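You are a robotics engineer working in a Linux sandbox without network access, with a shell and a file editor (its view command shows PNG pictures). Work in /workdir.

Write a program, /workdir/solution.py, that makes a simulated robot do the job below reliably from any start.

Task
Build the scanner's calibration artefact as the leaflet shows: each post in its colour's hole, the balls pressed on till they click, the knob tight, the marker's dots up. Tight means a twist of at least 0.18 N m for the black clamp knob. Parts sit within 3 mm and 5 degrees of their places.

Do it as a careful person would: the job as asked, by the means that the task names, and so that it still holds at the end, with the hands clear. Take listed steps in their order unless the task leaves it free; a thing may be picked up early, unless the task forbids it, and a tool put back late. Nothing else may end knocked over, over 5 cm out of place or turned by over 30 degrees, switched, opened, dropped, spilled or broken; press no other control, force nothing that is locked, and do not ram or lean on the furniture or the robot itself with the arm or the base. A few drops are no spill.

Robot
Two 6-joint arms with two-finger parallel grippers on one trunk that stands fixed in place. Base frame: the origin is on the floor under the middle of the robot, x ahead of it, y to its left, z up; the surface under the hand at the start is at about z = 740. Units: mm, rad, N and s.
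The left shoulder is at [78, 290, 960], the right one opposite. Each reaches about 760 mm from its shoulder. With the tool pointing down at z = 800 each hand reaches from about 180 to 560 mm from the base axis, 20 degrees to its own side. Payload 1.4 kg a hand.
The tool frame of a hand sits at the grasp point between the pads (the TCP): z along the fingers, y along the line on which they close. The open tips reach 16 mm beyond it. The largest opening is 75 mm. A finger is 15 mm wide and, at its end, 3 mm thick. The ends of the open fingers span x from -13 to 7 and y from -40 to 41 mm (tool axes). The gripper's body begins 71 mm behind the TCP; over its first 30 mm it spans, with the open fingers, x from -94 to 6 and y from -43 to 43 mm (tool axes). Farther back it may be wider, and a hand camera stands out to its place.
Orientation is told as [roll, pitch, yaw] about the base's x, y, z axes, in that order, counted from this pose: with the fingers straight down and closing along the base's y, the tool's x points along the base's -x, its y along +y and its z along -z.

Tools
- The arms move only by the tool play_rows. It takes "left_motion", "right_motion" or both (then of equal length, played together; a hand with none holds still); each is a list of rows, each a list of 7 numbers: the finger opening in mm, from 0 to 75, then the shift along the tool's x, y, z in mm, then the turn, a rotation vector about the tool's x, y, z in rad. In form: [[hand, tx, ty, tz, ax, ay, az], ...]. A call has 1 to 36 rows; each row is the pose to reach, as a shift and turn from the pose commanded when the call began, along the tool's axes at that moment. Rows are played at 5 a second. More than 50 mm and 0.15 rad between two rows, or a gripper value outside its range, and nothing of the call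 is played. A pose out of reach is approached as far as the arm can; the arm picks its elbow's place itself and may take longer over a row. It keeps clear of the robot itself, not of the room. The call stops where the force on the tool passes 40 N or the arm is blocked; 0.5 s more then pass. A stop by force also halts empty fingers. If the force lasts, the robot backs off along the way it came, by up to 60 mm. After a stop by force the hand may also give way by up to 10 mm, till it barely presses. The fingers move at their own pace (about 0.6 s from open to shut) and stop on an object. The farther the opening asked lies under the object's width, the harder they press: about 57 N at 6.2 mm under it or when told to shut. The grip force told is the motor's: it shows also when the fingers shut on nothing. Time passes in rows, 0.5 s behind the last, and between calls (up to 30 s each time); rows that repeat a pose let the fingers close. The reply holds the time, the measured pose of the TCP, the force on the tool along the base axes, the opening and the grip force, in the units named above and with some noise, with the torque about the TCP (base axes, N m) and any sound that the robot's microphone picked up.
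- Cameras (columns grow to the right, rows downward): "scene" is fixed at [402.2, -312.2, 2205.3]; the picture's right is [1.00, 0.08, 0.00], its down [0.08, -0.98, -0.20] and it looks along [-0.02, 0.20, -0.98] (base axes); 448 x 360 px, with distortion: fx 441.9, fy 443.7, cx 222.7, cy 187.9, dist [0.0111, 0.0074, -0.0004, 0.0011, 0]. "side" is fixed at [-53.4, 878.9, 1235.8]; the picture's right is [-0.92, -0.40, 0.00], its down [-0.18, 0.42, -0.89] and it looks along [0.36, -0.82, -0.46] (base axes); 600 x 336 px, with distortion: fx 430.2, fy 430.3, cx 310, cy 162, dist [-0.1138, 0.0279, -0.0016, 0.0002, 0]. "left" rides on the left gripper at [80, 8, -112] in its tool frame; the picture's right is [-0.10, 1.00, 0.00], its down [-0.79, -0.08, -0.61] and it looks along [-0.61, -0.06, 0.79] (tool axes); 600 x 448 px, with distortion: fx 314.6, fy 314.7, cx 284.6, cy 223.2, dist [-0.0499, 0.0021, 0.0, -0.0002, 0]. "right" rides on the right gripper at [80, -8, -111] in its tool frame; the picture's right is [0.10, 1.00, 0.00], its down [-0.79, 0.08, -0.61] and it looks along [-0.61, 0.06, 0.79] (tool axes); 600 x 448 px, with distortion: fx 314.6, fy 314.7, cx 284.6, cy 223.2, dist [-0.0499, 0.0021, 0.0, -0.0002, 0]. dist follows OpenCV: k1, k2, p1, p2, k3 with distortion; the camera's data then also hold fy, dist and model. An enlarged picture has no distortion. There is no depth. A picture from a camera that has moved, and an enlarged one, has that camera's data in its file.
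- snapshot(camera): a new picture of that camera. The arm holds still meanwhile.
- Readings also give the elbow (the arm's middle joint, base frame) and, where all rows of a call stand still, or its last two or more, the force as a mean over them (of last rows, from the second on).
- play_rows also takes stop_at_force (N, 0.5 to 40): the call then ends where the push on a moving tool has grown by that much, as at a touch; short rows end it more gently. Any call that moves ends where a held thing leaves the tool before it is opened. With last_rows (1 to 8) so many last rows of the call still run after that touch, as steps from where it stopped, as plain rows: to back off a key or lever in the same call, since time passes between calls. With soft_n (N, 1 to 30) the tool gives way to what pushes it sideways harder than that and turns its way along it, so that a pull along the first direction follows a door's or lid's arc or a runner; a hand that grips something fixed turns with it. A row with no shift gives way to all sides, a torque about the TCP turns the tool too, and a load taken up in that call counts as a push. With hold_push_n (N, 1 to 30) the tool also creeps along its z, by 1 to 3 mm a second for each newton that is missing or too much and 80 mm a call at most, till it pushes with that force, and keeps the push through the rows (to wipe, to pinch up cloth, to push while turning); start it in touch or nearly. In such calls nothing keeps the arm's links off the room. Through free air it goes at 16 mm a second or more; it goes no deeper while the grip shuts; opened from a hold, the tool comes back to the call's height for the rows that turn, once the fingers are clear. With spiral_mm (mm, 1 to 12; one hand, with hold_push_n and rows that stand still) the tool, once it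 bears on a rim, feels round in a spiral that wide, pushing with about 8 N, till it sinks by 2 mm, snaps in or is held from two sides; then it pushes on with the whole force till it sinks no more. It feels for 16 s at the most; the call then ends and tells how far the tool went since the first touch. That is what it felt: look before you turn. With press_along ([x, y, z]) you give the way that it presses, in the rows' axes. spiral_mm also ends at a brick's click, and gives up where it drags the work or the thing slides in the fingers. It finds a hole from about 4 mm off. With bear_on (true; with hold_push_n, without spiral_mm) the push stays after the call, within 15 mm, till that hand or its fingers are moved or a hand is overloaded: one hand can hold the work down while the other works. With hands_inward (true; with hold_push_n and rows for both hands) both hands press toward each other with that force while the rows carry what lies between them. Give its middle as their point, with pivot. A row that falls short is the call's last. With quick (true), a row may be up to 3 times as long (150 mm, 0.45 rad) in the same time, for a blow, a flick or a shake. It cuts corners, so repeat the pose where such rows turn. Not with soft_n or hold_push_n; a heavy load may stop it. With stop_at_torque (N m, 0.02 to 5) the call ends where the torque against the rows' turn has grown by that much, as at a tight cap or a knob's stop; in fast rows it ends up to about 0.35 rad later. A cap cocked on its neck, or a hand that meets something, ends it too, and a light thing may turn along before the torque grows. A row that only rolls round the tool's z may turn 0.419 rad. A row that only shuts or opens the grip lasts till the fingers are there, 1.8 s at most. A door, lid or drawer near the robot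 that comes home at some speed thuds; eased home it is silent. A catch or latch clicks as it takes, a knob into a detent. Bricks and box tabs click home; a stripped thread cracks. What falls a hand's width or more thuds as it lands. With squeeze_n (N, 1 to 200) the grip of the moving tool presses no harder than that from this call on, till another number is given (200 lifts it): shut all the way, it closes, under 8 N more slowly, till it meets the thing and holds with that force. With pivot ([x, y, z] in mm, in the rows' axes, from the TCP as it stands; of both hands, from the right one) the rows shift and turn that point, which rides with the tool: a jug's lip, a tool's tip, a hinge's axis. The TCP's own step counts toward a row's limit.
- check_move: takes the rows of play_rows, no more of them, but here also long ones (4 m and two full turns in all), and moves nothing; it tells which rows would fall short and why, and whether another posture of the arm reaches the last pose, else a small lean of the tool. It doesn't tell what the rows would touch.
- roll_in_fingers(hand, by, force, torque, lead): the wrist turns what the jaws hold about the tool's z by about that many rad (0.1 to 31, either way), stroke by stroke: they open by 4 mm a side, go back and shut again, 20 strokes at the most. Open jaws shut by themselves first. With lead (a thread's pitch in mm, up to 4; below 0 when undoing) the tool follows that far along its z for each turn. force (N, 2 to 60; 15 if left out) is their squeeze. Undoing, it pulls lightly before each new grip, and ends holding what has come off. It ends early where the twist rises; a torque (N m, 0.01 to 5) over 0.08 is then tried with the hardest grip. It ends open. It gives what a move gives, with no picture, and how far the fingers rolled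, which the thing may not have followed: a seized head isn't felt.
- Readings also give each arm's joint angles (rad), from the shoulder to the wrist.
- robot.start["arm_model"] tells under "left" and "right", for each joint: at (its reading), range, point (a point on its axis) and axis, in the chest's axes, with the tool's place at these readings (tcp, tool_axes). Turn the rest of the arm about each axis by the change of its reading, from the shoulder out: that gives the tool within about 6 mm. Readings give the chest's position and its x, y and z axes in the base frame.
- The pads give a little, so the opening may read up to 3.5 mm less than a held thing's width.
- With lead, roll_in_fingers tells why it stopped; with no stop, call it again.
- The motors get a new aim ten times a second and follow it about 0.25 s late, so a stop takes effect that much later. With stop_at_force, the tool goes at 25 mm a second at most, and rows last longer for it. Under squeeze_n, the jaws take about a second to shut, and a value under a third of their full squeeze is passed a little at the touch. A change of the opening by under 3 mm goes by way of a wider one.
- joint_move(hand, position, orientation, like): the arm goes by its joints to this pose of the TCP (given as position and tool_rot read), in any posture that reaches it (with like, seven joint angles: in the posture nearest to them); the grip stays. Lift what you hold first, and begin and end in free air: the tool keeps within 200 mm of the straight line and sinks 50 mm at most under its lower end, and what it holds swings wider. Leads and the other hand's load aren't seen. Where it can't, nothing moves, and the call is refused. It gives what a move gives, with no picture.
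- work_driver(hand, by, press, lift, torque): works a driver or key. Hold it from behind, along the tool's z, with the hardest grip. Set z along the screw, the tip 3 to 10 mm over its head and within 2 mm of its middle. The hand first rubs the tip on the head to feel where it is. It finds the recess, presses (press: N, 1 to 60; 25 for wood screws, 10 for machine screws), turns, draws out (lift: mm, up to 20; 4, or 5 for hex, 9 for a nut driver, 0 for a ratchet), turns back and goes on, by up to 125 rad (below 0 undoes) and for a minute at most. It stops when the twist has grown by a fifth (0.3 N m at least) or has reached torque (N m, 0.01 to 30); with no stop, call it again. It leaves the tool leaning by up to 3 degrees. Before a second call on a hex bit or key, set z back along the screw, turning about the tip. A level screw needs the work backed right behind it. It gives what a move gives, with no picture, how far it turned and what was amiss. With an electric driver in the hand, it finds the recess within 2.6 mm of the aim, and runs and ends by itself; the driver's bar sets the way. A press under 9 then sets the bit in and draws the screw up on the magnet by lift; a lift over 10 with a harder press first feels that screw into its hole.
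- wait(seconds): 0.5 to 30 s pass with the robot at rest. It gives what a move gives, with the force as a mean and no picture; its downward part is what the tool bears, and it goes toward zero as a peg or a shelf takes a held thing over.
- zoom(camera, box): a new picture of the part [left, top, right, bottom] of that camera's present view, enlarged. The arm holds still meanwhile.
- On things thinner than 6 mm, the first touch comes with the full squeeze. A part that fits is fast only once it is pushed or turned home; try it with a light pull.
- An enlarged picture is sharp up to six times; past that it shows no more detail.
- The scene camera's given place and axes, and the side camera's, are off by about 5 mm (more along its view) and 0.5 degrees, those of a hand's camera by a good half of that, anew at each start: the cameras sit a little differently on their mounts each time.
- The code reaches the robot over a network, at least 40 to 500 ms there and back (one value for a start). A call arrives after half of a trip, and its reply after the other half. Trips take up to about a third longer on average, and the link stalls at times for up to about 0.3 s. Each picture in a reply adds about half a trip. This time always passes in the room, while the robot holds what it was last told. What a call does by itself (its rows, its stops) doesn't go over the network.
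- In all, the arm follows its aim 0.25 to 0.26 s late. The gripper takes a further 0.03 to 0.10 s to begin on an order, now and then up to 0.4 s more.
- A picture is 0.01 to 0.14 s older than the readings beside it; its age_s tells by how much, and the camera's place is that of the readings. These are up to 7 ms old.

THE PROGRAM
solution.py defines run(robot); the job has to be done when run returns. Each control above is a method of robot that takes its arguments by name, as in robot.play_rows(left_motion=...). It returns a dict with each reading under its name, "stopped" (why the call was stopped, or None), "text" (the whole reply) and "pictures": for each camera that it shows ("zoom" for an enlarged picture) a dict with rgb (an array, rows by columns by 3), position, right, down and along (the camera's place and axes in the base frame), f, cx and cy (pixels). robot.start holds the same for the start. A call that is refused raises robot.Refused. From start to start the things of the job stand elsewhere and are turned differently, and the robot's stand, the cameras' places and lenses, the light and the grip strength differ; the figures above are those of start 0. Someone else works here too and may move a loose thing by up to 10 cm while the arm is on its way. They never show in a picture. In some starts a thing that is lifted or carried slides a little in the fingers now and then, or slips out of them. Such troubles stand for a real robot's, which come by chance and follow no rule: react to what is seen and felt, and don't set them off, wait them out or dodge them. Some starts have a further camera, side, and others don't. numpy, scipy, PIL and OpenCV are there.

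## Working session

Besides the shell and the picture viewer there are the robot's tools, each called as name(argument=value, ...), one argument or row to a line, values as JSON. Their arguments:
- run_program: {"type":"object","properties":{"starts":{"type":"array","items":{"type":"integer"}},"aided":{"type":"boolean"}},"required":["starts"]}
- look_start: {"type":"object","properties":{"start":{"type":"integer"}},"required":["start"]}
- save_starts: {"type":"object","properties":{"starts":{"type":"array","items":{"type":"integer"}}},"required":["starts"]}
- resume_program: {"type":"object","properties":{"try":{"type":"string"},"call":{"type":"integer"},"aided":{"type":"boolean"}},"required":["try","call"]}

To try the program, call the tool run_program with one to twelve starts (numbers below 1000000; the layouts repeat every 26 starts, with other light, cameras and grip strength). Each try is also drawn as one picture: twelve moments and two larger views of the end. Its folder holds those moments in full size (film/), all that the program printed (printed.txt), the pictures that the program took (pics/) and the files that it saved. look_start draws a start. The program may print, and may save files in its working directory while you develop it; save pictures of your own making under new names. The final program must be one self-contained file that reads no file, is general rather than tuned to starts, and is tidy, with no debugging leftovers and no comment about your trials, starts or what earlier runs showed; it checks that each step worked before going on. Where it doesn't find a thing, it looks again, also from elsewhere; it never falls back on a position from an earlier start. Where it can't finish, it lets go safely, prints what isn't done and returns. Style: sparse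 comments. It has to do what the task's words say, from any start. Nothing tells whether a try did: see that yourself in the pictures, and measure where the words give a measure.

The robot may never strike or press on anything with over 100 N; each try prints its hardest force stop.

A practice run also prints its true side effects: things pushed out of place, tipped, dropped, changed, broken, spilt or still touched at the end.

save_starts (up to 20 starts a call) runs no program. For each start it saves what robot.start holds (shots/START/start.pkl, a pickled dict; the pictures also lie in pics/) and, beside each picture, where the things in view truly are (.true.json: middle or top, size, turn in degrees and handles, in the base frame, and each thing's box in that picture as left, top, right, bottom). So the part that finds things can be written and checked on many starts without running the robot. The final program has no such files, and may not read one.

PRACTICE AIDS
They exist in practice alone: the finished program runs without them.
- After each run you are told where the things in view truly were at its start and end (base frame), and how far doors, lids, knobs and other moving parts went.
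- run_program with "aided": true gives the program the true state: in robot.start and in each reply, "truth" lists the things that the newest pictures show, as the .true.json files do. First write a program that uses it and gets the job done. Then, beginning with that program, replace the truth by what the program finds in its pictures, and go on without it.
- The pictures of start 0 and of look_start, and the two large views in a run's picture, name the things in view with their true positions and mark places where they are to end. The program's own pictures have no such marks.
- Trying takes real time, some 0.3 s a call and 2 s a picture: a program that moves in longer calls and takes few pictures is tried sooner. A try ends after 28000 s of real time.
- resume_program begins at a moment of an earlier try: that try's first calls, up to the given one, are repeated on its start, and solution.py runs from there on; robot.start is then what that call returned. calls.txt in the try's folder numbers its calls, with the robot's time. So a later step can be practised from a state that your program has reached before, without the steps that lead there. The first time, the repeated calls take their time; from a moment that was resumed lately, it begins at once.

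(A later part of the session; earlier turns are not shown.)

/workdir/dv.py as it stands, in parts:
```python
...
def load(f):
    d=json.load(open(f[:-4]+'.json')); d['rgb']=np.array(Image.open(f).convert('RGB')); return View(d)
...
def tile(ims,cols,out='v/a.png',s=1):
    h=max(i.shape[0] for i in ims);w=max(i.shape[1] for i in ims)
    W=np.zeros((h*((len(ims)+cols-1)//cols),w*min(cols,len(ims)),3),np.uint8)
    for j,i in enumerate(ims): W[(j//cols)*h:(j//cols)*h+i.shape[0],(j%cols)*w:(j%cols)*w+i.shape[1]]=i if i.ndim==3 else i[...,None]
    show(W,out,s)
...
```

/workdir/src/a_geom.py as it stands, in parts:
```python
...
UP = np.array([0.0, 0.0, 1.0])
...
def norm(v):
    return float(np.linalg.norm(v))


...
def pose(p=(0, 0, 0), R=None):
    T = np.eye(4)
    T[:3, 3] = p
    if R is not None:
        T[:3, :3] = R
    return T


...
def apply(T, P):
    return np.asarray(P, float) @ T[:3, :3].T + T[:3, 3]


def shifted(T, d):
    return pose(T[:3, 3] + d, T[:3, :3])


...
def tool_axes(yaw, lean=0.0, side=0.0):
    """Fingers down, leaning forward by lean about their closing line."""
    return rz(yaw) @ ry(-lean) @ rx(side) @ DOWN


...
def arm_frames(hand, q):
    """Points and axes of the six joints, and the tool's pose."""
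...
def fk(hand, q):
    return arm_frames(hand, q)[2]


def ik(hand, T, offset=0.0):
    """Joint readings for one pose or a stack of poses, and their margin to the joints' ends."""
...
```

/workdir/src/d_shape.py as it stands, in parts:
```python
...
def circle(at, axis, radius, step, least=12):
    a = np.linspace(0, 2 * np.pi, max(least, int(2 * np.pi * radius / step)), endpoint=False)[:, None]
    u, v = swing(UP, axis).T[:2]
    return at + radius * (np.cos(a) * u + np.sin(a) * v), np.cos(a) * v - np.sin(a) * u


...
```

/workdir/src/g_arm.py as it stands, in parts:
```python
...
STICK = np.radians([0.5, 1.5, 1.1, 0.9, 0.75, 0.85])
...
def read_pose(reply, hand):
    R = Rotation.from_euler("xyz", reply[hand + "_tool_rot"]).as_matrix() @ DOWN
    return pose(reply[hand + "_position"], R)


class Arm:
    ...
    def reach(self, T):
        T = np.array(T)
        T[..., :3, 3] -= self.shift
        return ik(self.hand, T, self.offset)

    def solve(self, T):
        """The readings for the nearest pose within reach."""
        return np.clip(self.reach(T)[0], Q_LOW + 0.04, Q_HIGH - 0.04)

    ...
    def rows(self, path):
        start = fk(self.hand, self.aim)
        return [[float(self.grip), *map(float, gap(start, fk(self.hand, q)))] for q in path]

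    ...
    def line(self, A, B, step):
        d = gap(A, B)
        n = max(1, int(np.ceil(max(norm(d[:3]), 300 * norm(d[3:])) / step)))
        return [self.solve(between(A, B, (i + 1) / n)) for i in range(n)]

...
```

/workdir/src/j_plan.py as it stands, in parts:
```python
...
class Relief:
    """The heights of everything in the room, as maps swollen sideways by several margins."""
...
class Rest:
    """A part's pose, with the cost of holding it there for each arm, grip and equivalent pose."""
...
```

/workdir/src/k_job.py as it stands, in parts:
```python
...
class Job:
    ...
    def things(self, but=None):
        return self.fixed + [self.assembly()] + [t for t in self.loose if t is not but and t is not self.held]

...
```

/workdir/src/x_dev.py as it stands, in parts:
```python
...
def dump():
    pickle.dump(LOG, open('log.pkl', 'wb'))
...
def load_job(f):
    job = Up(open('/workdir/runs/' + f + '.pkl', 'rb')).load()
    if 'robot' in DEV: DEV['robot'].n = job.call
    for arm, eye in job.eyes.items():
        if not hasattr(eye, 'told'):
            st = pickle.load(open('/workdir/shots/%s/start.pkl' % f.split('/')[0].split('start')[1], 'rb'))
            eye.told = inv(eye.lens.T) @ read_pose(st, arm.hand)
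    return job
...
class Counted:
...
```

```bash
cd /workdir && python3 tab.py; cat dv.py L.py ed.py build.sh nt.sh; ls runs | tail -30; cat t12.py
```

```text
0 16 L [302.6, 146.4, 961.2] [0.007, -0.012, -0.012] R [300.9, -139.6, 993.8] [0.014, 0.005, 0.014] True [402, -312, 2205] 441.9
    BASE(386,62,775,y-94) KN(212,139,752) MK(316,-246,759,y48) BL(233,290,754,y-177) PL(440,364,796) PM(432,439,785) PM(449,290,785) BM(200,42,746,y-179) o(197,-41,758) o(243,-312,766) o(417,-293,766) o(435,-109,758) o(481,-424,758) PS(223,191,766) PS(327,467,774) BS(526,-32,746,y35)
1 16 L [310.3, 116.7, 995.8] [-0.014, 0.0, -0.014] R [312.0, -120.3, 961.8] [-0.006, -0.009, 0.014] True [589, 134, 1812] 372.3
    BASE(349,-60,775,y-97) KN(402,103,752) MK(359,-414,759,y-93) BL(291,366,754,y88) PL(486,278,796) PM(486,203,785) PM(486,353,785) BM(548,224,753,y112 TILT12) o(238,-337,758) o(390,-315,766) o(530,-158,755 TILT67) o(582,-336,758) o(644,-349,758) PS(269,203,774) PS(395,324,774) BS(543,-9,746,y172)
2 16 L [256.4, 470.0, 994.2] [0.006, 0.014, 0.005] R [302.6, -138.8, 962.5] [0.01, 0.003, 0.012] True [10, -166, 2181] 450.8
    BASE(464,17,775,y-1) KN(569,305,752) MK(295,-374,759,y-100) BL(314,250,754,y-164) PL(482,305,796) PM(482,230,785) PM(482,380,785) BM(237,377,750,y-84 TILT10) o(402,-332,766) o(463,-99,754 TILT66) o(573,-134,758) o(576,-275,758) o(597,-202,758) PS(453,242,774) PS(588,198,766) BS(287,-109,746,y-140)
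3 16 L [328.2, 269.0, 1004.2] [-0.007, 0.0, -0.005] R [269.2, -50.8, 960.6] [-0.005, -0.011, 0.018] True [358, 134, 2262] 470.0
    BASE(425,-23,775,y-90) KN(415,460,752) MK(217,-104,751,y169) BL(525,273,751,y20 TILT6) PL(441,277,796) PM(438,352,785) PM(444,202,785) BM(215,74,746,y151) o(271,-18,758) o(317,-241,766) o(370,-166,755 TILT110) o(388,-250,766) o(562,-432,758) PS(186,206,766) PS(590,349,766) BS(289,-484,746,y149)
4 16 L [308.1, 129.0, 999.1] [0.0, -0.002, -0.012] R [313.6, -104.2, 962.8] [0.016, 0.007, 0.014] True [679, 236, 2188] 493.4
    BASE(480,-47,775,y-89) KN(541,216,760) MK(251,-139,751,y7) BL(265,363,754,y104 TILT12) PL(494,286,796) PM(492,361,785) PM(496,211,785) BM(285,-10,746,y85) o(383,-335,766) o(428,-419,766) o(437,-285,766) o(565,-266,758) o(569,-448,758) PS(229,191,766) PS(509,106,766) BS(248,-312,753,y179 TILT14)
5 16 L [298.6, 149.3, 1018.8] [-0.014, 0.006, -0.007] R [307.4, -124.4, 962.5] [0.017, 0.003, 0.014] True [476, -370, 2192] 487.6
    BASE(426,20,775,y-81) KN(344,472,752) MK(335,-486,751,y22) BL(260,198,754,y152) PL(482,305,796) PM(482,230,785) PM(482,380,785) BM(250,-130,746,y-81) o(221,-266,758) o(242,89,758) o(328,-152,758) o(467,-299,766) o(565,-76,758) PS(585,174,766) PS(631,365,766) BS(501,-183,754,y-136 TILT15)
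6 16 L [303.5, 136.3, 999.2] [-0.011, 0.0, -0.012] R [257.9, -466.3, 959.6] [0.003, 0.012, -0.014] True [607, 44, 1890] 396.6
    BASE(486,-35,775,y90) KN(584,175,752) MK(282,-103,751,y-75) BL(281,43,746,y19) PL(482,255,796) PM(482,180,785) PM(482,330,785) BM(379,461,746,y-56) o(283,-513,758) o(442,-518,758) o(535,-209,758) o(572,-459,758) o(588,-269,758) PS(374,84,766) PS(398,183,774) BS(284,-305,754,y29)
7 16 L [294.7, 265.5, 961.0] [0.01, -0.002, -0.009] R [296.9, -398.6, 959.0] [0.003, 0.021, -0.013] True [432, -206, 1844] 397.8
    BASE(319,81,775,y179) KN(376,299,760) MK(262,-371,751,y4) BL(220,455,753,y-127 TILT9) PL(452,420,796) PM(446,495,785) PM(458,346,785) BM(471,221,746,y-104) o(214,-34,758) o(327,-175,766) o(376,-297,766) o(529,-163,758) o(552,-65,758) PS(218,216,766) PS(270,220,766) BS(434,-73,752,y-94 TILT11)
8 16 L [319.5, 97.6, 963.1] [-0.005, -0.009, -0.012] R [306.4, -124.8, 993.6] [0.014, 0.007, 0.014] True [462, -69, 2305] 486.3
    BASE(313,44,775,y-4) KN(542,47,752) MK(508,-216,756,y160 TILT10) BL(236,373,754,y-169) PL(456,320,796) PM(453,395,785) PM(460,245,785) BM(350,489,746,y171) o(206,-150,758) o(211,-263,766) o(258,-475,758) o(340,-307,766) o(536,-281,758) PS(220,165,766) PS(382,166,766) BS(302,-102,746,y4)
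9 16 L [271.8, 456.1, 1010.2] [0.007, 0.005, 0.011] R [254.3, -470.1, 1016.6] [-0.012, 0.011, -0.012] True [141, -105, 1877] 347.0
    BASE(551,61,775,y-97) KN(299,36,752) MK(546,-431,751,y36) BL(350,238,754,y79) PL(552,339,796) PM(550,265,785) PM(555,414,785) BM(470,550,746,y-11) o(314,-466,754 TILT67) o(368,-220,766) o(494,-100,758) o(566,-226,766) o(661,-357,758) PS(444,229,774) PS(479,246,774) BS(372,-86,746,y-40)
10 16 L [315.9, 100.6, 964.7] [-0.001, 0.017, -0.012] R [242.9, -485.1, 959.7] [-0.002, 0.004, -0.012] True [642, -79, 1858] 412.0
    BASE(420,-121,775,y-17) KN(556,57,752) MK(379,-272,757,y15 TILT14) BL(239,255,751,y-79 TILT9) PL(482,205,796) PM(482,130,785) PM(482,280,785) BM(348,273,754,y-98) o(241,-471,758) o(262,-199,755 TILT90) o(299,-585,758) o(482,-367,766) o(657,-529,758) PS(322,51,766) PS(517,205,774) BS(598,-327,746,y-148)
11 16 L [304.8, 250.7, 1022.8] [-0.01, -0.004, -0.009] R [297.9, -401.7, 958.0] [-0.007, 0.021, -0.012] True [208, -212, 1873] 319.9
    BASE(447,50,775,y-90) KN(221,317,752) MK(288,-374,759,y-172) BL(265,490,752,y118 TILT7) PL(485,361,796) PM(484,436,785) PM(487,286,785) BM(278,166,746,y23) o(390,-445,758) o(406,-316,766) o(517,-300,766) o(544,-379,758) o(635,-189,758) PS(365,209,766) PS(574,484,766) BS(363,-116,751,y-141 TILT9)
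12 16 L [275.5, 442.8, 985.0] [0.007, 0.014, 0.016] R [368.5, -203.7, 962.9] [0.014, -0.002, 0.011] True [137, -433, 2150] 467.0
    BASE(456,-66,775,y65) KN(642,46,752) MK(359,-404,759,y39) BL(361,344,754,y116) PL(582,255,796) PM(582,180,785) PM(582,330,785) BM(356,171,754,y16 TILT11) o(516,-438,766) o(517,-503,758) o(566,-315,766) o(629,-409,766) o(683,-209,758) PS(361,252,774) PS(679,181,766) BS(386,-328,754,y-161)
13 16 L [291.5, 268.4, 1023.1] [0.0, -0.007, -0.005] R [303.3, -385.6, 958.2] [0.002, 0.025, -0.01] True [664, 177, 2192] 493.4
    BASE(461,26,775,y-76) KN(399,354,760) MK(269,-58,751,y-16) BL(556,444,751,y165 TILT10) PL(484,307,796) PM(482,382,785) PM(486,232,785) BM(324,399,754,y-19) o(294,-129,758) o(417,-148,758) o(447,-418,766) o(534,-392,766) o(604,-190,758) PS(426,410,774) PS(468,340,774) BS(338,-349,754,y-61)
14 16 L [300.2, 146.9, 961.2] [0.005, -0.005, -0.015] R [266.3, -453.2, 958.6] [0.0, 0.024, -0.012] True [254, 141, 1834] 365.8
    BASE(507,-66,775,y-97) KN(524,357,752) MK(314,-177,751,y59) BL(340,337,753,y55 TILT7) PL(532,205,796) PM(532,130,785) PM(532,280,785) BM(347,12,746,y153) o(446,-487,766) o(451,-320,766) o(544,-469,766) o(595,-249,758) o(640,-53,758) PS(419,380,748 TILT90) PS(649,7,766) BS(553,-367,754,y77)
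15 16 L [341.7, 268.8, 961.1] [0.005, -0.003, -0.005] R [297.4, -400.0, 957.2] [0.002, 0.019, -0.013] True [343, 204, 1830] 293.3
    BASE(455,133,775,y-92) KN(327,246,752) MK(328,-221,759,y52) BL(575,408,751,y-153 TILT6) PL(488,408,796) PM(487,333,785) PM(490,483,785) BM(263,145,746,y110) o(314,-138,766) o(389,-108,766) o(390,-309,766) o(572,-81,758) o(629,-219,758) PS(231,448,766) PS(371,431,774) BS(274,-60,750,y141 TILT8)
16 16 L [269.2, 577.7, 963.0] [0.019, -0.007, 0.014] R [291.4, -412.6, 981.0] [-0.007, 0.022, -0.012] True [220, 76, 1891] 335.0
    BASE(534,16,775,y-176) KN(622,191,752) MK(324,44,751,y-25) BL(420,365,754,y70) PL(532,355,796) PM(532,280,785) PM(532,430,785) BM(613,307,751,y-17 TILT7) o(312,-230,766) o(391,-215,766) o(443,-317,766) o(496,-163,766) o(643,-294,758) PS(281,435,766) PS(404,536,766) BS(367,-389,751,y-129 TILT10)
17 16 L [283.0, 432.4, 978.8] [0.009, 0.012, 0.014] R [340.8, -199.2, 962.0] [0.003, 0.0, 0.009] True [-33, -204, 2210] 493.4
    BASE(418,71,775,y171) KN(221,-11,752) MK(437,-496,751,y-6) BL(224,74,746,y0) PL(432,305,796) PM(432,230,785) PM(432,380,785) BM(278,491,746,y-14) o(191,-142,758) o(285,-115,758) o(288,-434,758) o(374,-456,758) o(526,-246,758) PS(328,418,774) PS(565,365,766) BS(316,-207,754,y162)
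18 16 L [314.5, 240.8, 1015.9] [0.003, -0.001, -0.011] R [269.5, -43.1, 989.2] [0.002, -0.007, 0.018] True [610, -50, 2201] 493.4
    BASE(337,50,775,y180) KN(518,304,760) MK(323,-191,758,y3 TILT20) BL(306,451,751,y31 TILT6) PL(478,304,796) PM(475,379,785) PM(481,229,785) BM(560,209,751,y176 TILT8) o(228,-305,758) o(268,-115,758) o(301,-290,766) o(463,-389,766) o(577,-53,758) PS(514,478,748 TILT90) PS(577,302,766) BS(344,-88,746,y-83)
19 16 L [337.2, 208.5, 961.7] [0.007, -0.004, -0.01] R [278.6, -437.0, 959.4] [-0.007, 0.014, -0.012] True [324, 194, 2256] 420.8
    BASE(531,-6,775,y93) KN(442,308,760) MK(566,-394,759,y-15) BL(351,468,751,y141 TILT6) PL(544,311,796) PM(542,236,785) PM(545,386,785) BM(271,307,746,y90) o(322,-142,758) o(342,-303,766) o(389,-118,758) o(433,-206,766) o(669,-237,758) PS(304,28,766) PS(592,325,774) BS(377,-491,746,y158)
import json,glob,pickle,sys,os
from PIL import Image
def load(f):
    d=json.load(open(f[:-4]+'.json')); d['rgb']=np.array(Image.open(f).convert('RGB')); return View(d)
def show(im,out='v/a.png',s=1):
    if s!=1: im=cv2.resize(im,None,fx=s,fy=s,interpolation=cv2.INTER_CUBIC)
    Image.fromarray(im).save(out)
def tile(ims,cols,out='v/a.png',s=1):
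    h=max(i.shape[0] for i in ims);w=max(i.shape[1] for i in ims)
    W=np.zeros((h*((len(ims)+cols-1)//cols),w*min(cols,len(ims)),3),np.uint8)
    for j,i in enumerate(ims): W[(j//cols)*h:(j//cols)*h+i.shape[0],(j%cols)*w:(j%cols)*w+i.shape[1]]=i if i.ndim==3 else i[...,None]
    show(W,out,s)
np.set_printoptions(precision=2,suppress=True,linewidth=200)
def pic(f,cast=None):
    d=json.load(open(f[:-4]+'.json')); d['rgb']=np.array(Image.open(f).convert('RGB'))
    return Picture(d,colour_cast(d['rgb']) if cast is None else cast)
def draw(p,items,s=2,crop=None):
    im=cv2.resize(p.rgb,None,fx=s,fy=s,interpolation=cv2.INTER_CUBIC); allp=[]
    for shape,T,others,col in items:
        t=Trace(p,shape,T,others); allp.append(t.uv)
        for u in t.uv: cv2.circle(im,tuple(np.round(((u+.5)*s-.5)*16).astype(int)),14,col,-1,cv2.LINE_AA,4)
    if crop:
        c=np.vstack(allp).mean(0)*s; x,y=np.clip(c-crop/2,0,np.maximum(np.array(im.shape[1::-1])-crop,0)).astype(int); im=im[y:y+crop,x:x+crop]
    return im
def rpy(T): return np.degrees(Rotation.from_matrix(T[:3,:3]).as_euler('xyz'))
from scipy.spatial import cKDTree
def refine(make,par,data,sigma,rounds=3,loose=2.0):
    """data: list of [picture,T,others,guess]; refines the shape parameters in par (dict)."""
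    names=list(par)
    for it in range(rounds):
        sh=make(**par); shk=[make(**{**par,k:par[k]+0.01}) for k in names]
        A=np.eye(len(names))/loose**2;b=np.zeros(len(names));sup=[]
        for d in data:
            p,T,oth=d[:3]
            f=Fit([p],sh,T if len(d)<4 else d[3],sigma,oth,search=0 if len(d)<4 else 4); d[1]=f.T; sup.append(f.support)
            t=Trace(p,sh,f.T,oth)
            if len(t.P)<10: continue
            off,st=t.peaks(max(3,1.5*t.scale)); w=st*np.exp(-.5*(off/max(1.5,0.8*t.scale))**2); i=w.argmax(1); e=np.arange(len(i)); r=off[e,i]; w=w[e,i]**2
            Jp=np.array([((p.pixel(apply(f.moved(x),t.P))-t.uv)*t.normal).sum(1)/x.sum() for x in np.diag([.01]*3+[1e-4]*3)]).T
            Js=[]
            for s in shk:
                k=Trace(p,s,f.T,oth); dist,j=cKDTree(k.P).query(t.P); Js.append(np.where(dist<0.05,((k.uv[j]-t.uv)*t.normal).sum(1)/0.01,0))
            J=np.c_[np.array(Js).T,Jp]; Hh=J.T@(J*w[:,None]); g=J.T@(w*r); n=len(names); Hh[n:,n:]+=f.prior
            if len(d)>3: g[n:]-=f.prior@gap(f.guess@f.middle,f.T@f.middle)
            K=Hh[:n,n:]@np.linalg.inv(Hh[n:,n:]); A+=Hh[:n,:n]-K@Hh[n:,:n]; b+=g[:n]-K@g[n:]
        dx=np.linalg.solve(A,b); par={k:float(par[k]+x) for k,x in zip(names,dx)}
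        print(round(np.mean(sup),3),{k:round(v,2) for k,v in par.items()})
    print('sd',np.sqrt(np.diag(np.linalg.inv(A))))
    return par
COL=[(220,0,0),(0,140,0),(0,0,255),(200,120,0),(160,0,160),(0,160,160),(90,90,90)]
def plot(series,w=420,h=260,title='',dots=True):
    im=np.full((h,w,3),255,np.uint8); S=[np.c_[np.arange(len(s)),s] if np.ndim(s)==1 else np.asarray(s) for s in series]
    a=np.vstack(S); lo,hi=a.min(0),a.max(0); hi=np.maximum(hi,lo+1e-6)
    f=lambda p:np.c_[40+(p[:,0]-lo[0])/(hi[0]-lo[0])*(w-50),h-20-(p[:,1]-lo[1])/(hi[1]-lo[1])*(h-40)].round().astype(np.int32)
    for y in np.linspace(lo[1],hi[1],5):
        v=f(np.array([[lo[0],y]]))[0,1]; cv2.line(im,(40,v),(w,v),(220,220,220)); cv2.putText(im,'%.3g'%y,(0,v+4),0,.35,(0,0,0))
    for x in np.linspace(lo[0],hi[0],5):
        u=f(np.array([[x,lo[1]]]))[0,0]; cv2.line(im,(u,20),(u,h-20),(220,220,220)); cv2.putText(im,'%.3g'%x,(u-14,h-5),0,.35,(0,0,0))
    for s,c in zip(S,COL*5):
        P=f(s); cv2.polylines(im,[P],False,c,1,cv2.LINE_AA)
        if dots:
            for p in P: cv2.circle(im,tuple(p),1,c,-1)
    cv2.putText(im,title,(45,13),0,.45,(0,0,0)); return im
def lp(l):
    return Picture(l['pic'],l['pic']['cast'])
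def logs(run,*tags): return [l for l in pickle.load(open(f'runs/{run}/log.pkl','rb')) if not tags or l['tag'] in tags]
def hid(l): return [(hand_shape(round(l['width'])),inv(l['mount']))]
def sv(n):
    d=pickle.load(open(f'sv/{n}.pkl','rb')); p=Picture(d,d['cast']); p.truth=d['truth']; return p
SV=[0,1,2,3,4,5,7,8,9,10,12,13,14,15,18,19]
def u8(a): return np.clip(a,0,255).astype(np.uint8)
def ortho(v,x0,x1,y0,y1,z,s=1):
    ys,xs=np.mgrid[x1:x0:-1/s,y1:y0:-1/s]; P=np.dstack([ys,xs,np.full(xs.shape,z)]); uv=v.pixel(apply(inv(v.T),P))
    return u8(sample(v.rgb,uv)*v.inside(uv)[...,None])
def overlay(p,things,s=1):
    im=u8(cv2.resize(p.rgb,None,fx=s,fy=s,interpolation=cv2.INTER_CUBIC))
    for t in things:
        tr=Trace(p,t.shape,inv(p.T)@t.T,(),2.5)
        for u in tr.uv: cv2.circle(im,tuple(np.round(((u+.5)*s-.5)*16).astype(int)),8,(255,0,255),-1,cv2.LINE_AA,4)
    return im
def found(n): return [Thing(k,T) for k,T in pickle.load(open(f'sv/found{n}.pkl','rb'))]
def fpic(run,l,i=0):
    p=pic(picfile(run,l['calls'][i]),l['cast']); p.T=l['cam']; return p
@functools.lru_cache(None)
def picmap(run):
    calls=[int(x.split()[0]) for x in open(f'runs/{run}/calls.txt') if x.split()[-1] in('snapshot','zoom')]
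    fs=sorted([f for f in glob.glob(f'runs/{run}/pics/*.png') if '/000_' not in f],key=lambda f:int(f.split('/')[-1].split('_')[0]))
    return dict(zip(calls[::-1],fs[::-1]))
def picfile(run,call): return picmap(run)[call]
def fshape(name,n,w=0):
    if name=='hand': return hand_shape(round(w))
    if name!='asm': return SHAPES[name]
    S=list(SHAPES['base'].solids)
    for st in DEVSTEPS:
        if len(S)>=n: break
        S+=[s.moved(st.T[:3,3]) for s in SHAPES[st.kind].solids]
    return Shape(S)
def fothers(l): return [(fshape(k,n,w),T) for k,T,n,w in l['others']]
def fshow(run,l,i=0,s=1,X=None):
    p=fpic(run,l,i); im=draw(p,[(fshape(l['kind'],l['n']),l['X'] if X is None else X,fothers(l),(255,0,255))],s); cv2.putText(im,f"{l['calls'][i]} {l['support']:.2f}",(4,18),0,.6,(255,0,0),2); return im
DEVSTEPS=STEPS
LG=functools.lru_cache(None)(logs)
def fits(run,call,kind=None): return [l for l in LG(run) if l.get('calls',[0])[0]==call and (kind is None or l['kind']==kind)]
def vshow(items,cols=4,s=0.62):
    """items: (run,call[,index or None])"""
    ims=[]
    for run,call,*k in items:
        run=run if '_' in run else '024_start'+run; F=fits(run,call); k=k[0] if k else 'best'
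        if F and k is not None: ims.append(fshow(run,max(F,key=lambda l:l['support']) if k=='best' else F[k]))
        else:
            im=load(picfile(run,call)).rgb.copy(); cv2.putText(im,str(call),(4,18),0,.6,(255,0,0),2); ims.append(im)
    tile([u8(255*(i/255.)**0.7) for i in ims],cols,s=s)
def job_of(f):
    g=globals()
    if 'Up' not in g:
        src=open('/workdir/src/x_dev.py').read(); exec(src[:src.index('_pi = ')],g)
    return load_job(f)
for _f in('src/a_geom.py','src/c_cam.py','src/d_shape.py','src/e_kit.py','src/f_fit.py','src/g_arm.py','src/h_world.py','src/i_find.py','src/j_plan.py','src/k_job.py','dv.py'): exec(compile(open('/workdir/'+_f).read(),_f,'exec'))
def sub(f,a,b):
    s=open('/workdir/src/'+f).read(); assert s.count(a)==1,(f,a,s.count(a)); open('/workdir/src/'+f,'w').write(s.replace(a,b))
def cut(f,a,b,new):
    """replace from the start of a up to (not including) b"""
    s=open('/workdir/src/'+f).read(); assert s.count(a)==1,(f,a,s.count(a)); i=s.index(a); j=s.index(b,i+1) if b else len(s); open('/workdir/src/'+f,'w').write(s[:i]+new+s[j:])
#!/bin/sh
cd /workdir/src; cat "$@" > ../solution.py; cd ..; python3 -m py_compile solution.py
#!/bin/sh
# nt.sh RUN FROM TO [grep -v pattern]
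awk -F'[][]' -v a=$2 -v b=$3 '$2>=a && $2<=b' runs/$1/notes.txt | grep -v "${4:-SAVED}" | sed 's/  */ /g; s/\[ /[/g; s/ \]/]/g' | cut -c1-${W:-130}
012_start19
012_start3
012_start4
012_start5
012_start7
012_start8
012_start9
013_start17
014_start17
015_start0
015_start17
016_start0
016_start17
017_start17
017_start6
018_start17
019_start17
020_start17
021_start17
022_start17
023_start1
023_start10
023_start2
023_start3
024_start0
024_start1
024_start10
024_start14
024_start2
024_start5
exec(open('L.py').read())
import time
class R: start=pickle.load(open('shots/0/start.pkl','rb'))
arms=[Arm(R,h) for h in HANDS]
print(fk('left',PARK)[:3,3], {k:len(grips(k)[0]) for k in set(PARTS)})
for n in [int(a) for a in sys.argv[1:]] or SV:
    F=found(n); job=Job.__new__(Job); job.fixed,job.base,job.loose,job.built,job.held=F[:3],F[3],F[4:],[],None
    chart = Chart(sv(n), TABLE_Z, 4.0); bare = cv2.blur(chart.flat.colour("table") * chart.seen, (15, 15)); spots = chart.xy[::10, ::10][bare[::10, ::10] > 0.6]
    out=[]; t0=time.time()
    for step in STEPS:
        P=[(plan(arms,Relief(job.things(t)),t,job.base.T@step.T,[]),t) for t in job.loose if t.kind==step.kind]
        (c,arm,G,T,fin),t=min(P,key=lambda p:p[0][0]); S=T@G
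        out.append(f"{step.kind[:3]} {arm.hand[0]}{c:.1f}/{np.degrees(np.arctan2(-S[2,0],-S[2,2])):.0f}")
        job.loose.remove(t); job.built.append(step)
    print(n,len(spots),f'{time.time()-t0:.0f}s',' '.join(out))
```

```bash
cd /workdir && ls runs/024_start0 | head -40; ls runs/024_start0/pics | head; cat pk.py; python3 pk.py 024_start0 024_start1 024_start14 | cut -c1-150 | head -70; head -c 700 shots/0/pics/*scene*.true.json
```

```text
cal.pkl
calls.txt
done1.pkl
done10.pkl
done11.pkl
done12.pkl
done13.pkl
done2.pkl
done3.pkl
done4.pkl
done5.pkl
done6.pkl
done7.pkl
done8.pkl
done9.pkl
film
film.png
log.pkl
notes.txt
pics
printed.txt
solution.py
trouble1145.pkl
trouble1473.pkl
trouble1479.pkl
trouble1826.pkl
trouble204.pkl
trouble2090.pkl
trouble2385.pkl
trouble2648.pkl
trouble3028.pkl
trouble3327.pkl
trouble3756.pkl
trouble3879.pkl
trouble4077.pkl
trouble4896.pkl
trouble5291.pkl
trouble531.pkl
trouble5639.pkl
trouble5910.pkl
000_left.json
000_left.png
000_right.json
000_right.png
000_scene.json
000_scene.png
000_side.json
000_side.png
004_scene.json
004_scene.png
import re,sys,glob
for run in sys.argv[1:]:
    out=[];kind=''
    for l in open(f'/workdir/runs/{run}/notes.txt'):
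        w=l.split()
        if w[1]=='plan': k=(' '.join(w[2:-3]),w[-2][0]); 
        if w[1]=='shut': out.append('\n  %s %s/%s:'%(w[0],*k))
        if w[1]=='pecked':
            v=[float(x) for x in re.findall(r'-?[\d.]+',l.split('pecked')[1])]
            out.append('IN%.1f'%((v[0]**2+v[1]**2)**.5) if v[2]<-3.5 else '(%.1f,%.1f,%.1f)'%tuple(v))
    print(run,*[o[:200] for o in out])
024_start0 
  [44] grey block/l: IN2.3 
  [93] orange block/l: IN1.6 
  [150] green block/r: IN0.7 
  [280] knob/l: (-1.3,-0.8,-3.3) (-1.1,0.6,-2.6) IN0.9 
  [478] marker/r: IN0.4 
  [563] red post/l: IN0.2 
  [612] red post/r: (0.6,-0.5,-3.1) IN0.5 (0.1,-0.9,-2.2) IN0.5 IN1.6 (0.2,-0.5,-2.2) IN0.4 (-1.0,0.4,-2.1) IN0.7 (-0.7,0.7,-2.4) IN0.6 (1.6,-0.0,-2.6
  [1173] red post/r: (0.0,-0.1,-2.7) (0.1,0.5,-2.4) IN1.1 (0.6,-0.6,-3.0) (-1.4,1.2,-2.7) (0.5,-1.0,-2.7) (0.6,0.9,-2.4) (-0.3,-0.7,-2.5) (1.3,-0.1,-1
  [1516] red post/r: 
  [1542] red post/r: IN0.7 IN1.2 IN1.0 (1.0,0.8,-3.0) IN1.7 (-0.8,-1.9,-2.2) IN1.8 IN2.1 (-0.3,-0.8,-2.4) IN1.1 (-0.7,-1.7,-2.1) IN0.2 IN0.8 (0.5,0.6,
  [2124] red post/r: 
  [2150] red post/r: IN0.5 (-0.4,-0.1,-1.9) IN0.5 IN1.0 (-1.4,0.4,-2.9) (-1.4,-3.2,-1.9) IN1.7 IN2.2 (0.2,-1.1,-2.8) IN0.9 (-1.1,-1.9,-2.7) (-1.8,-0.6
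  [2672] red post/r: IN0.1 IN0.6 IN0.8 IN0.7 (-2.2,0.1,-2.0) (-0.8,-1.1,-2.2) IN1.8 IN1.1 IN0.8 IN2.1 (-0.9,-2.7,-2.4) (1.8,1.3,-1.5) IN0.6 IN1.1 IN1.
  [3352] red post/r: IN1.7 IN1.0 IN0.6 IN1.3 
  [3518] yellow post/l: IN0.2 (-0.4,-1.0,-2.2) IN0.5 IN0.2 (0.5,-0.5,-1.1) (0.8,-3.1,0.6) IN0.6 (-1.2,-0.4,-1.7) IN0.8 (-0.1,0.8,-2.4) (-0.6,-0.9,-1.8
  [3840] yellow post/l: IN0.7 IN1.4 (0.2,0.6,-2.6) IN0.5 (2.2,-0.3,-0.3) IN2.0 (1.6,-1.2,1.0) IN1.1 IN1.0 
  [4102] yellow post/l: IN1.1 
  [4144] blue post/l: (-0.7,0.1,-2.1) IN0.9 IN0.8 
  [4310] ball/r: IN2.9 
  [4374] ball/r: IN2.7 
  [4439] ball/l: IN2.5 
  [4521] ball/r: (1.5,0.1,2.2) IN2.1 IN1.6 (1.8,1.9,2.5) (1.2,0.9,2.0) (1.4,-1.7,2.0) (2.9,1.8,2.1) (-0.4,0.7,2.0) (2.7,0.7,2.4) (1.1,2.1,2.2) IN2.2 (
  [5350] ball/l: IN3.9 IN3.5 IN3.0 IN1.3 IN5.1 IN2.0 IN1.5 IN2.6 IN1.1 IN3.8 IN3.6 IN0.7 IN2.5 IN3.0 IN3.8 IN3.7 IN3.9 IN2.2 IN2.7 IN4.1 IN0.6 IN3.8 (
  [5942] ball/l: IN3.6 IN3.3 
  [6028] ball/l: IN2.6 IN3.0 
  [6124] ball/l: IN5.1 IN4.6 
  [6229] ball/l: IN4.1 IN3.4 
  [6321] ball/l: IN3.8 IN4.5
024_start1 
  [43] grey block/l: (0.0,-0.5,-1.6) (-0.5,0.5,-0.1) (-0.6,-0.4,-1.2) (2.0,-1.9,0.3) (-2.7,1.8,-0.8) (0.7,-0.5,-1.8) (0.4,2.3,-1.9) (-2.8,2.4,-1.1) IN
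  [317] orange block/l: IN1.0 
  [395] green block/l: (-0.5,0.4,-1.5) IN0.3 
  [476] knob/r: IN1.0 
  [641] marker/r: 
  [670] marker/r: IN0.8 
  [726] red post/l: IN0.9 
  [768] red post/l: IN0.6 (1.1,0.1,-2.5) IN0.7 IN0.6
024_start14 
  [46] grey block/l: 
  [74] grey block/r: IN1.6 
  [126] orange block/r: IN1.6 
  [180] green block/r: (-1.1,1.0,-2.0) IN1.6 
  [267] knob/l: (0.8,-1.5,-0.8) (-0.7,0.8,-2.4) (-0.6,-0.2,-1.5) (0.2,0.2,-1.4) IN2.1 
  [584] marker/r: IN0.3 
  [647] red post/l: IN0.9 IN0.9 IN1.7 IN0.5 (-1.7,-0.2,-2.7) (-0.5,-1.0,-2.9) (-1.2,0.3,-3.0) (-1.3,-1.3,-2.6) (-1.0,-0.4,-2.8) (-1.9,1.3,-2.3) (-2.1,
  [1925] red post/r: 
  [1950] red post/r: 
  [2014] red post/r: 
  [2045] red post/r: 
  [2074] red post/r: IN2.6 IN3.4 IN2.0 IN2.1 
  [2438] red post/r: 
  [2471] red post/r: 
  [2503] red post/r:
{"time_s": 0.0, "things": [{"name": "artefact base", "centre": [386.0, 62.0, 775.0], "size": [240.0, 160.0, 70.0], "yaw": -94.0, "tilt": 0, "foot_top_z": [740.0, 810.0], "box": [203, 131, 258, 205]}, {"name": "long post", "centre": [440.0, 364.0, 796.0], "size": [16.0, 16.0, 96.0], "yaw": -84.0, "tilt": 0, "foot_top_z": [748.0, 844.0], "box": [249, 71, 255, 84]}, {"name": "medium post", "centre": [432.0, 439.0, 785.0], "size": [16.0, 16.0, 74.0], "yaw": -84.0, "tilt": 0, "foot_top_z": [748.0, 822.0], "box": [249, 53, 254, 65]}, {"name": "short post", "centre": [223.0, 191.0, 766.0], "size": [16.0, 16.0, 52.0], "yaw": -167.0, "tilt": 0, "foot_top_z": [740.0, 792.0], "box": [182, 120, 187, 128
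```

```bash
cd /workdir && cp -r src old/src_0930 && cat > src/e21.py <<'E'

def run(robot):
    robot = Counted(robot)
    for name, kind in (('024_start10/cal', 'grey block'), ('024_start2/cal', 'orange block')):
        job = load_job(name)
        part = [t for t in job.loose if t.kind == kind][0]
        arm = job.arms[0]
        arm.aim = ik('left', read_pose(robot.start, 'left'))[0]
        rest = Rest([arm], Relief(job.things(part)), kind, part.T)
        c = rest.cost[0]
        seen = set()
        for i in np.argsort(c.ravel()):
            g, s = np.unravel_index(i, c.shape)
            if not np.isfinite(c[g, s]): break
            T = rest.tools[g, s]
            lean = round(np.degrees(np.arctan2(-T[2, 0], -T[2, 2])))
            if (s, lean // 12) in seen: continue
            seen.add((s, lean // 12))
            q, high = arm.solve(T), arm.solve(shifted(T, [40, 0, 130]))
            path = [*np.linspace(arm.aim, high, 14), arm.solve(shifted(T, 60 * UP)), q]
            path += [arm.solve(shifted(T, [-18, y, z])) for z in (-10, 45) for y in (-12, 12)]
            path += [q + 3 * STICK * [a, 0, 0, 1, b, b] for a, b in ((1, 1), (-1, -1), (1, -1), (-1, 1))]
            r = robot.check_move(left_motion=arm.rows(path))
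            print(kind, s, lean, round(c[g, s], 1), T[:3, 3].round(), np.degrees(q).round(), list(r), r['text'][:900])
    # random samples near the body
    rng = np.random.default_rng(0)
    arm = Arm(robot, 'left')
    out = []
    for n in range(500):
        while True:
            T = pose([rng.uniform(150, 330), rng.uniform(-100, 560), rng.uniform(745, 860)], tool_axes(rng.uniform(-3.14, 3.14), rng.uniform(-0.7, 0.8)))
            q, m = arm.reach(T)
            if m > 0.02: break
        high = arm.solve(shifted(T, [80, 0, 160]))
        path = [*np.linspace(arm.aim, high, 12)] + [arm.solve(shifted(T, np.array([80, 0, 160]) * k)) for k in np.linspace(0.9, 0, 10)]
        try:
            out.append((path, robot.check_move(left_motion=arm.rows(path))['text']))
        except robot.Refused as e:
            out.append((path, 'REF ' + str(e)))
    pickle.dump(out, open('body.pkl', 'wb'))
E
./build.sh $(cat lib.txt) e21.py && echo ok
```

```text
ok
```

run_program(
  starts=[10],
  aided=true,
)

```text
start 10: the program ran to its end; ended at 62 s after 519 calls; force stops 0; side effects: none; picture: runs/025_start10/film.png
truly, at the start (base frame, mm): artefact base middle [420.0, -121.0, 775.0], turned -17.0 degrees; long post middle [482.0, 205.0, 796.0], turned -90.0 degrees; medium post middle [482.0, 280.0, 785.0], turned -90.0 degrees; short post middle [517.0, 205.0, 774.0], turned 5.0 degrees; medium post middle [482.0, 130.0, 785.0], turned -90.0 degrees; short post middle [322.0, 51.0, 766.0], turned 0.0 degrees; large step block middle [239.0, 255.0, 751.0], turned -79.0 degrees; medium step block middle [348.0, 273.0, 754.0], turned -98.0 degrees; small step block middle [598.0, -327.0, 746.0], turned -148.0 degrees; dot marker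 block middle [379.0, -272.0, 757.0], turned 15.0 degrees; reference ball middle [299.0, -585.0, 758.0], turned 73.0 degrees; reference ball middle [657.0, -529.0, 758.0], turned -160.0 degrees; reference ball middle [482.0, -367.0, 766.0], turned -169.0 degrees; reference ball middle [262.0, -199.0, 755.0], turned 20.0 degrees; reference ball middle [241.0, -471.0, 758.0], turned -106.0 degrees; black clamp knob middle [556.0, 57.0, 752.0], turned 90.0 degrees
truly, at the end (base frame, mm): artefact base middle [420.0, -121.0, 775.0], turned -17.0 degrees; long post middle [482.0, 205.0, 796.0], turned -90.0 degrees; medium post middle [482.0, 280.0, 785.0], turned -90.0 degrees; short post middle [517.0, 205.0, 774.0], turned 5.0 degrees; medium post middle [482.0, 130.0, 785.0], turned -90.0 degrees; short post middle [322.0, 51.0, 766.0], turned 0.0 degrees; large step block middle [239.0, 255.0, 751.0], turned -79.0 degrees; medium step block middle [348.0, 273.0, 754.0], turned -98.0 degrees; small step block middle [598.0, -327.0, 746.0], turned -148.0 degrees; dot marker block middle [379.0, -272.0, 757.0], turned 15.0 degrees; reference ball middle [299.0, -585.0, 758.0], turned 73.0 degrees; reference ball middle [657.0, -529.0, 758.0], turned -160.0 degrees; reference ball middle [482.0, -367.0, 766.0], turned -169.0 degrees; reference ball middle [262.0, -199.0, 755.0], turned 20.0 degrees; reference ball middle [241.0, -471.0, 758.0], turned -106.0 degrees; black clamp knob middle [556.0, 57.0, 752.0], turned 90.0 degrees
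no clear posture reaches the last pose from here; it does with the tool turned by [-0.017, 0.262, 0.035] rad about the base axes)
orange block 0 27 1.6 [237. 367. 764.] [ -5.   6. 159.  15. 119.  87.] ['stopped', 'text', 'left hand would fall short', 'truth', 'pictures'] left hand would fall short: row 16, 17, 18, 19, 20, 21, 22, 23, 24 (row 16: the arm would meet the robot's body; short by 50.0 mm and 0.0 rad; no clear posture reaches the last pose from here; it does with the tool turned by [-0.017, 0.227, 0.14] rad about the base axes)
orange block 0 -15 1.9 [235. 389. 766.] [-42.  20. 145.  24.  74.  49.] ['stopped', 'text', 'left hand would fall short', 'truth', 'pictures'] left hand would fall short: row 16, 17, 18, 19, 20, 21, 22, 23, 24 (row 16: the arm would meet the robot's body; short by 50.0 mm and 0.0 rad; no clear posture reaches the last pose from here; it does with the tool turned by [-0.035, 0.244, -0.087] rad about the base axes)
orange block 1 -15 2.2 [238. 359. 764.] [ 11.  15. 155.  14. 108. -76.] ['stopped', 'text', 'left hand would fall short', 'truth', 'pictures'] left hand would fall short: row 17, 18, 19, 20, 23, 24 (row 17: the arm would meet the robot's body; short by 12.0 mm and 0.0 rad; no clear posture reaches the last pose from here; it does with the tool turned by [-0.017, 0.244, 0.087] rad about the base axes)
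orange block 0 39 2.4 [239. 352. 763.] [  9.  14. 154.  25. 131. 106.] ['stopped', 'text', 'left hand would fall short', 'truth', 'pictures'] left hand would fall short: row 17, 18, 19, 20, 21, 22, 23, 24 (row 17: the arm would meet the robot's body; short by 18.0 mm and 0.017 rad; no clear posture reaches the last pose from here; it does with the tool turned by [-0.192, 0.105, 0.14] rad about the base axes)
orange block 0 -27 3.1 [235. 391. 765.] [-47.  30. 137.  33.  66.  40.] ['stopped', 'text', 'left hand would fall short', 'truth', 'pictures'] left hand would fall short: row 17, 18, 19, 20, 21, 22, 24 (row 17: the arm would meet the robot's body; short by 19.0 mm and 0.0 rad; no clear posture reaches the last pose from here; it does with the tool turned by [-0.192, 0.14, -0.087] rad about the base axes)
orange block 1 -27 3.4 [238. 357. 766.] [ 19.  23. 150.  20. 119. -66.] ['stopped', 'text', 'left hand would fall short', 'truth', 'pictures'] left hand would fall short: row 17, 18, 19, 20 (row 17: the arm would meet the robot's body; short by 4.0 mm and 0.0 rad; another posture of the arm reaches the last pose)
```

```bash
cd /workdir && sed "s/\['stopped.*pictures'\]//; s/left hand would fall short://; s/the arm would meet the robot's body/BODY/; s/  */ /g" runs/025_start10/printed.txt | cut -c1-190 | head -14; python3 - <<'E'
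exec(open('L.py').read())
import re
D=pickle.load(open('runs/025_start10/body.pkl','rb'))
print(collections.Counter(re.sub(r'[-\d.]+','#',t.split('(')[1].split(';')[0]) if '(' in t else t[:40] for p,t in D))
rows=[]
for p,t in D:
    m=re.search(r"\(row (\d+): the arm would meet the robot's body; short by ([\d.]+) mm",t)
    if m:
        k=int(m[1])-1; s=float(m[2]); L=norm(fk('left',p[k])[:3,3]-fk('left',p[k-1])[:3,3]); f=np.clip(1-s/L,0,1)
        rows.append((1,k,p[k-1]+(p[k]-p[k-1])*f))
    elif 'short' not in t: rows.append((0,0,p[-1]))
print(len(rows),sum(r[0] for r in rows), collections.Counter(r[1] for r in rows if r[0]))
pickle.dump(rows,open('body_rows.pkl','wb'))
E
```

```text
grey block 1 8 0.9 [236. 236. 764.] [ 26. 10. 152. 12. 87. -60.] every row is in reach
grey block 1 -4 1.3 [236. 234. 767.] [ 33. 16. 144. 22. 97. -53.] every row is in reach
grey block 1 14 1.7 [235. 237. 766.] [ 22. 6. 155. 9. 81. -64.] every row is in reach
grey block 1 26 2.1 [235. 239. 765.] [ 12. 4. 160. 3. 68. -73.] every row is in reach
grey block 1 -16 2.1 [236. 231. 767.] [ 38. 26. 134. 33. 105. -45.] every row is in reach
grey block 1 38 2.9 [235. 241. 764.] [ 1. 7. 163. -1. 53. -82.] row 17 (row 17: BODY; short by 3.0 mm and 0.0 rad; another posture of the arm reaches the last pose)
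grey block 1 -28 3.3 [237. 229. 767.] [ 41. 36. 124. 44. 111. -38.] every row is in reach
orange block 0 3 0.9 [235. 385. 765.] [-30. 9. 155. 15. 91. 62.] row 16, 17, 18, 19, 20, 21, 22, 23, 24 (row 16: BODY; short by 49.0 mm and 0.0 rad; no clear posture reaches the last pose fr
orange block 0 15 1.0 [235. 383. 765.] [-20. 5. 159. 12. 104. 71.] row 16, 17, 18, 19, 20, 21, 22, 23, 24 (row 16: BODY; short by 51.0 mm and 0.0 rad; no clear posture reaches the last pose 
orange block 1 3 1.1 [238. 362. 762.] [ -4. 7. 159. 13. 89. -92.] row 17, 18, 19, 20, 21, 22, 23, 24 (row 17: BODY; short by 21.0 mm and 0.0 rad; no clear posture reaches the last pose from 
orange block 0 -3 1.1 [235. 387. 766.] [-35. 12. 152. 17. 85. 57.] row 16, 17, 18, 19, 20, 21, 22, 23, 24 (row 16: BODY; short by 53.0 mm and 0.0 rad; no clear posture reaches the last pose 
orange block 1 15 1.2 [238. 365. 763.] [ -15. 6. 158. 18. 75. -104.] row 17, 18, 19, 20, 21, 22, 23, 24 (row 17: BODY; short by 24.0 mm and 0.0 rad; no clear posture reaches the last pose fr
orange block 1 -3 1.3 [238. 361. 762.] [ 2. 9. 159. 13. 95. -87.] row 17, 18, 19, 20, 21, 22, 23, 24 (row 17: BODY; short by 18.0 mm and 0.0 rad; no clear posture reaches the last pose from 
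orange block 0 27 1.6 [237. 367. 764.] [ -5. 6. 159. 15. 119. 87.] row 16, 17, 18, 19, 20, 21, 22, 23, 24 (row 16: BODY; short by 50.0 mm and 0.0 rad; no clear posture reaches the last pose 
Counter({'every row is in reach': 326, "row #: the arm would meet the robot's body": 171, 'row #: joint # at its end ': 3})
497 171 Counter({20: 44, 19: 40, 21: 32, 18: 26, 17: 16, 16: 9, 15: 4})
```

```bash
cd /workdir && python3 - <<'E'
exec(open('L.py').read())
fs=[f for n in (0,3,7,11) for f in glob.glob(f'shots/{n}/pics/*side.png')]
print(fs, glob.glob('runs/024_start0/film/*')[:20])
tile([load(f).rgb for f in fs],2,s=1.2)
rows=pickle.load(open('body_rows.pkl','rb'))
B=np.array([r[2] for r in rows if r[0]])
ims=[]
def pts(q):
    P,A,T=arm_frames('left',q); return np.vstack([P[2:5],apply(T,[[0,0,0],[80,8,-112],[-94,0,-70]])])
X=np.array([pts(q) for q in B]); F=np.array([pts(r[2]) for r in rows if not r[0]])
for k,nm in enumerate(['elbow','knuckle','wrist','tcp','cam','back']):
    if k==0: continue
    im=np.full((420,300,3),255,np.uint8)
    for S,c in ((F,(0,160,0)),(X,(255,0,0))):
        for p in S[:,k]: cv2.circle(im,(int(p[0]*.6),int(400-(p[1]+100)*.55)),2,c,-1)
    for x in range(0,500,100): cv2.line(im,(int(x*.6),0),(int(x*.6),420),(200,200,200))
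    for y in range(-100,700,100): cv2.line(im,(0,int(400-(y+100)*.55)),(300,int(400-(y+100)*.55)),(200,200,200))
    cv2.putText(im,nm,(5,15),0,.5,(0,0,0)); ims.append(im)
tile(ims,5,'v/b.png')
E
```

```text
['shots/0/pics/000_side.png', 'shots/3/pics/000_side.png', 'shots/7/pics/000_side.png', 'shots/11/pics/000_side.png'] ['runs/024_start0/film/06_3174s.png', 'runs/024_start0/film/04_1537s.png', 'runs/024_start0/film/01_136s.png', 'runs/024_start0/film/11_9759s.png', 'runs/024_start0/film/07_3903s.png', 'runs/024_start0/film/00_0s.png', 'runs/024_start0/film/09_6539s.png', 'runs/024_start0/film/03_1012s.png', 'runs/024_start0/film/05_2328s.png', 'runs/024_start0/film/10_8032s.png', 'runs/024_start0/film/08_4800s.png', 'runs/024_start0/film/02_342s.png']
```

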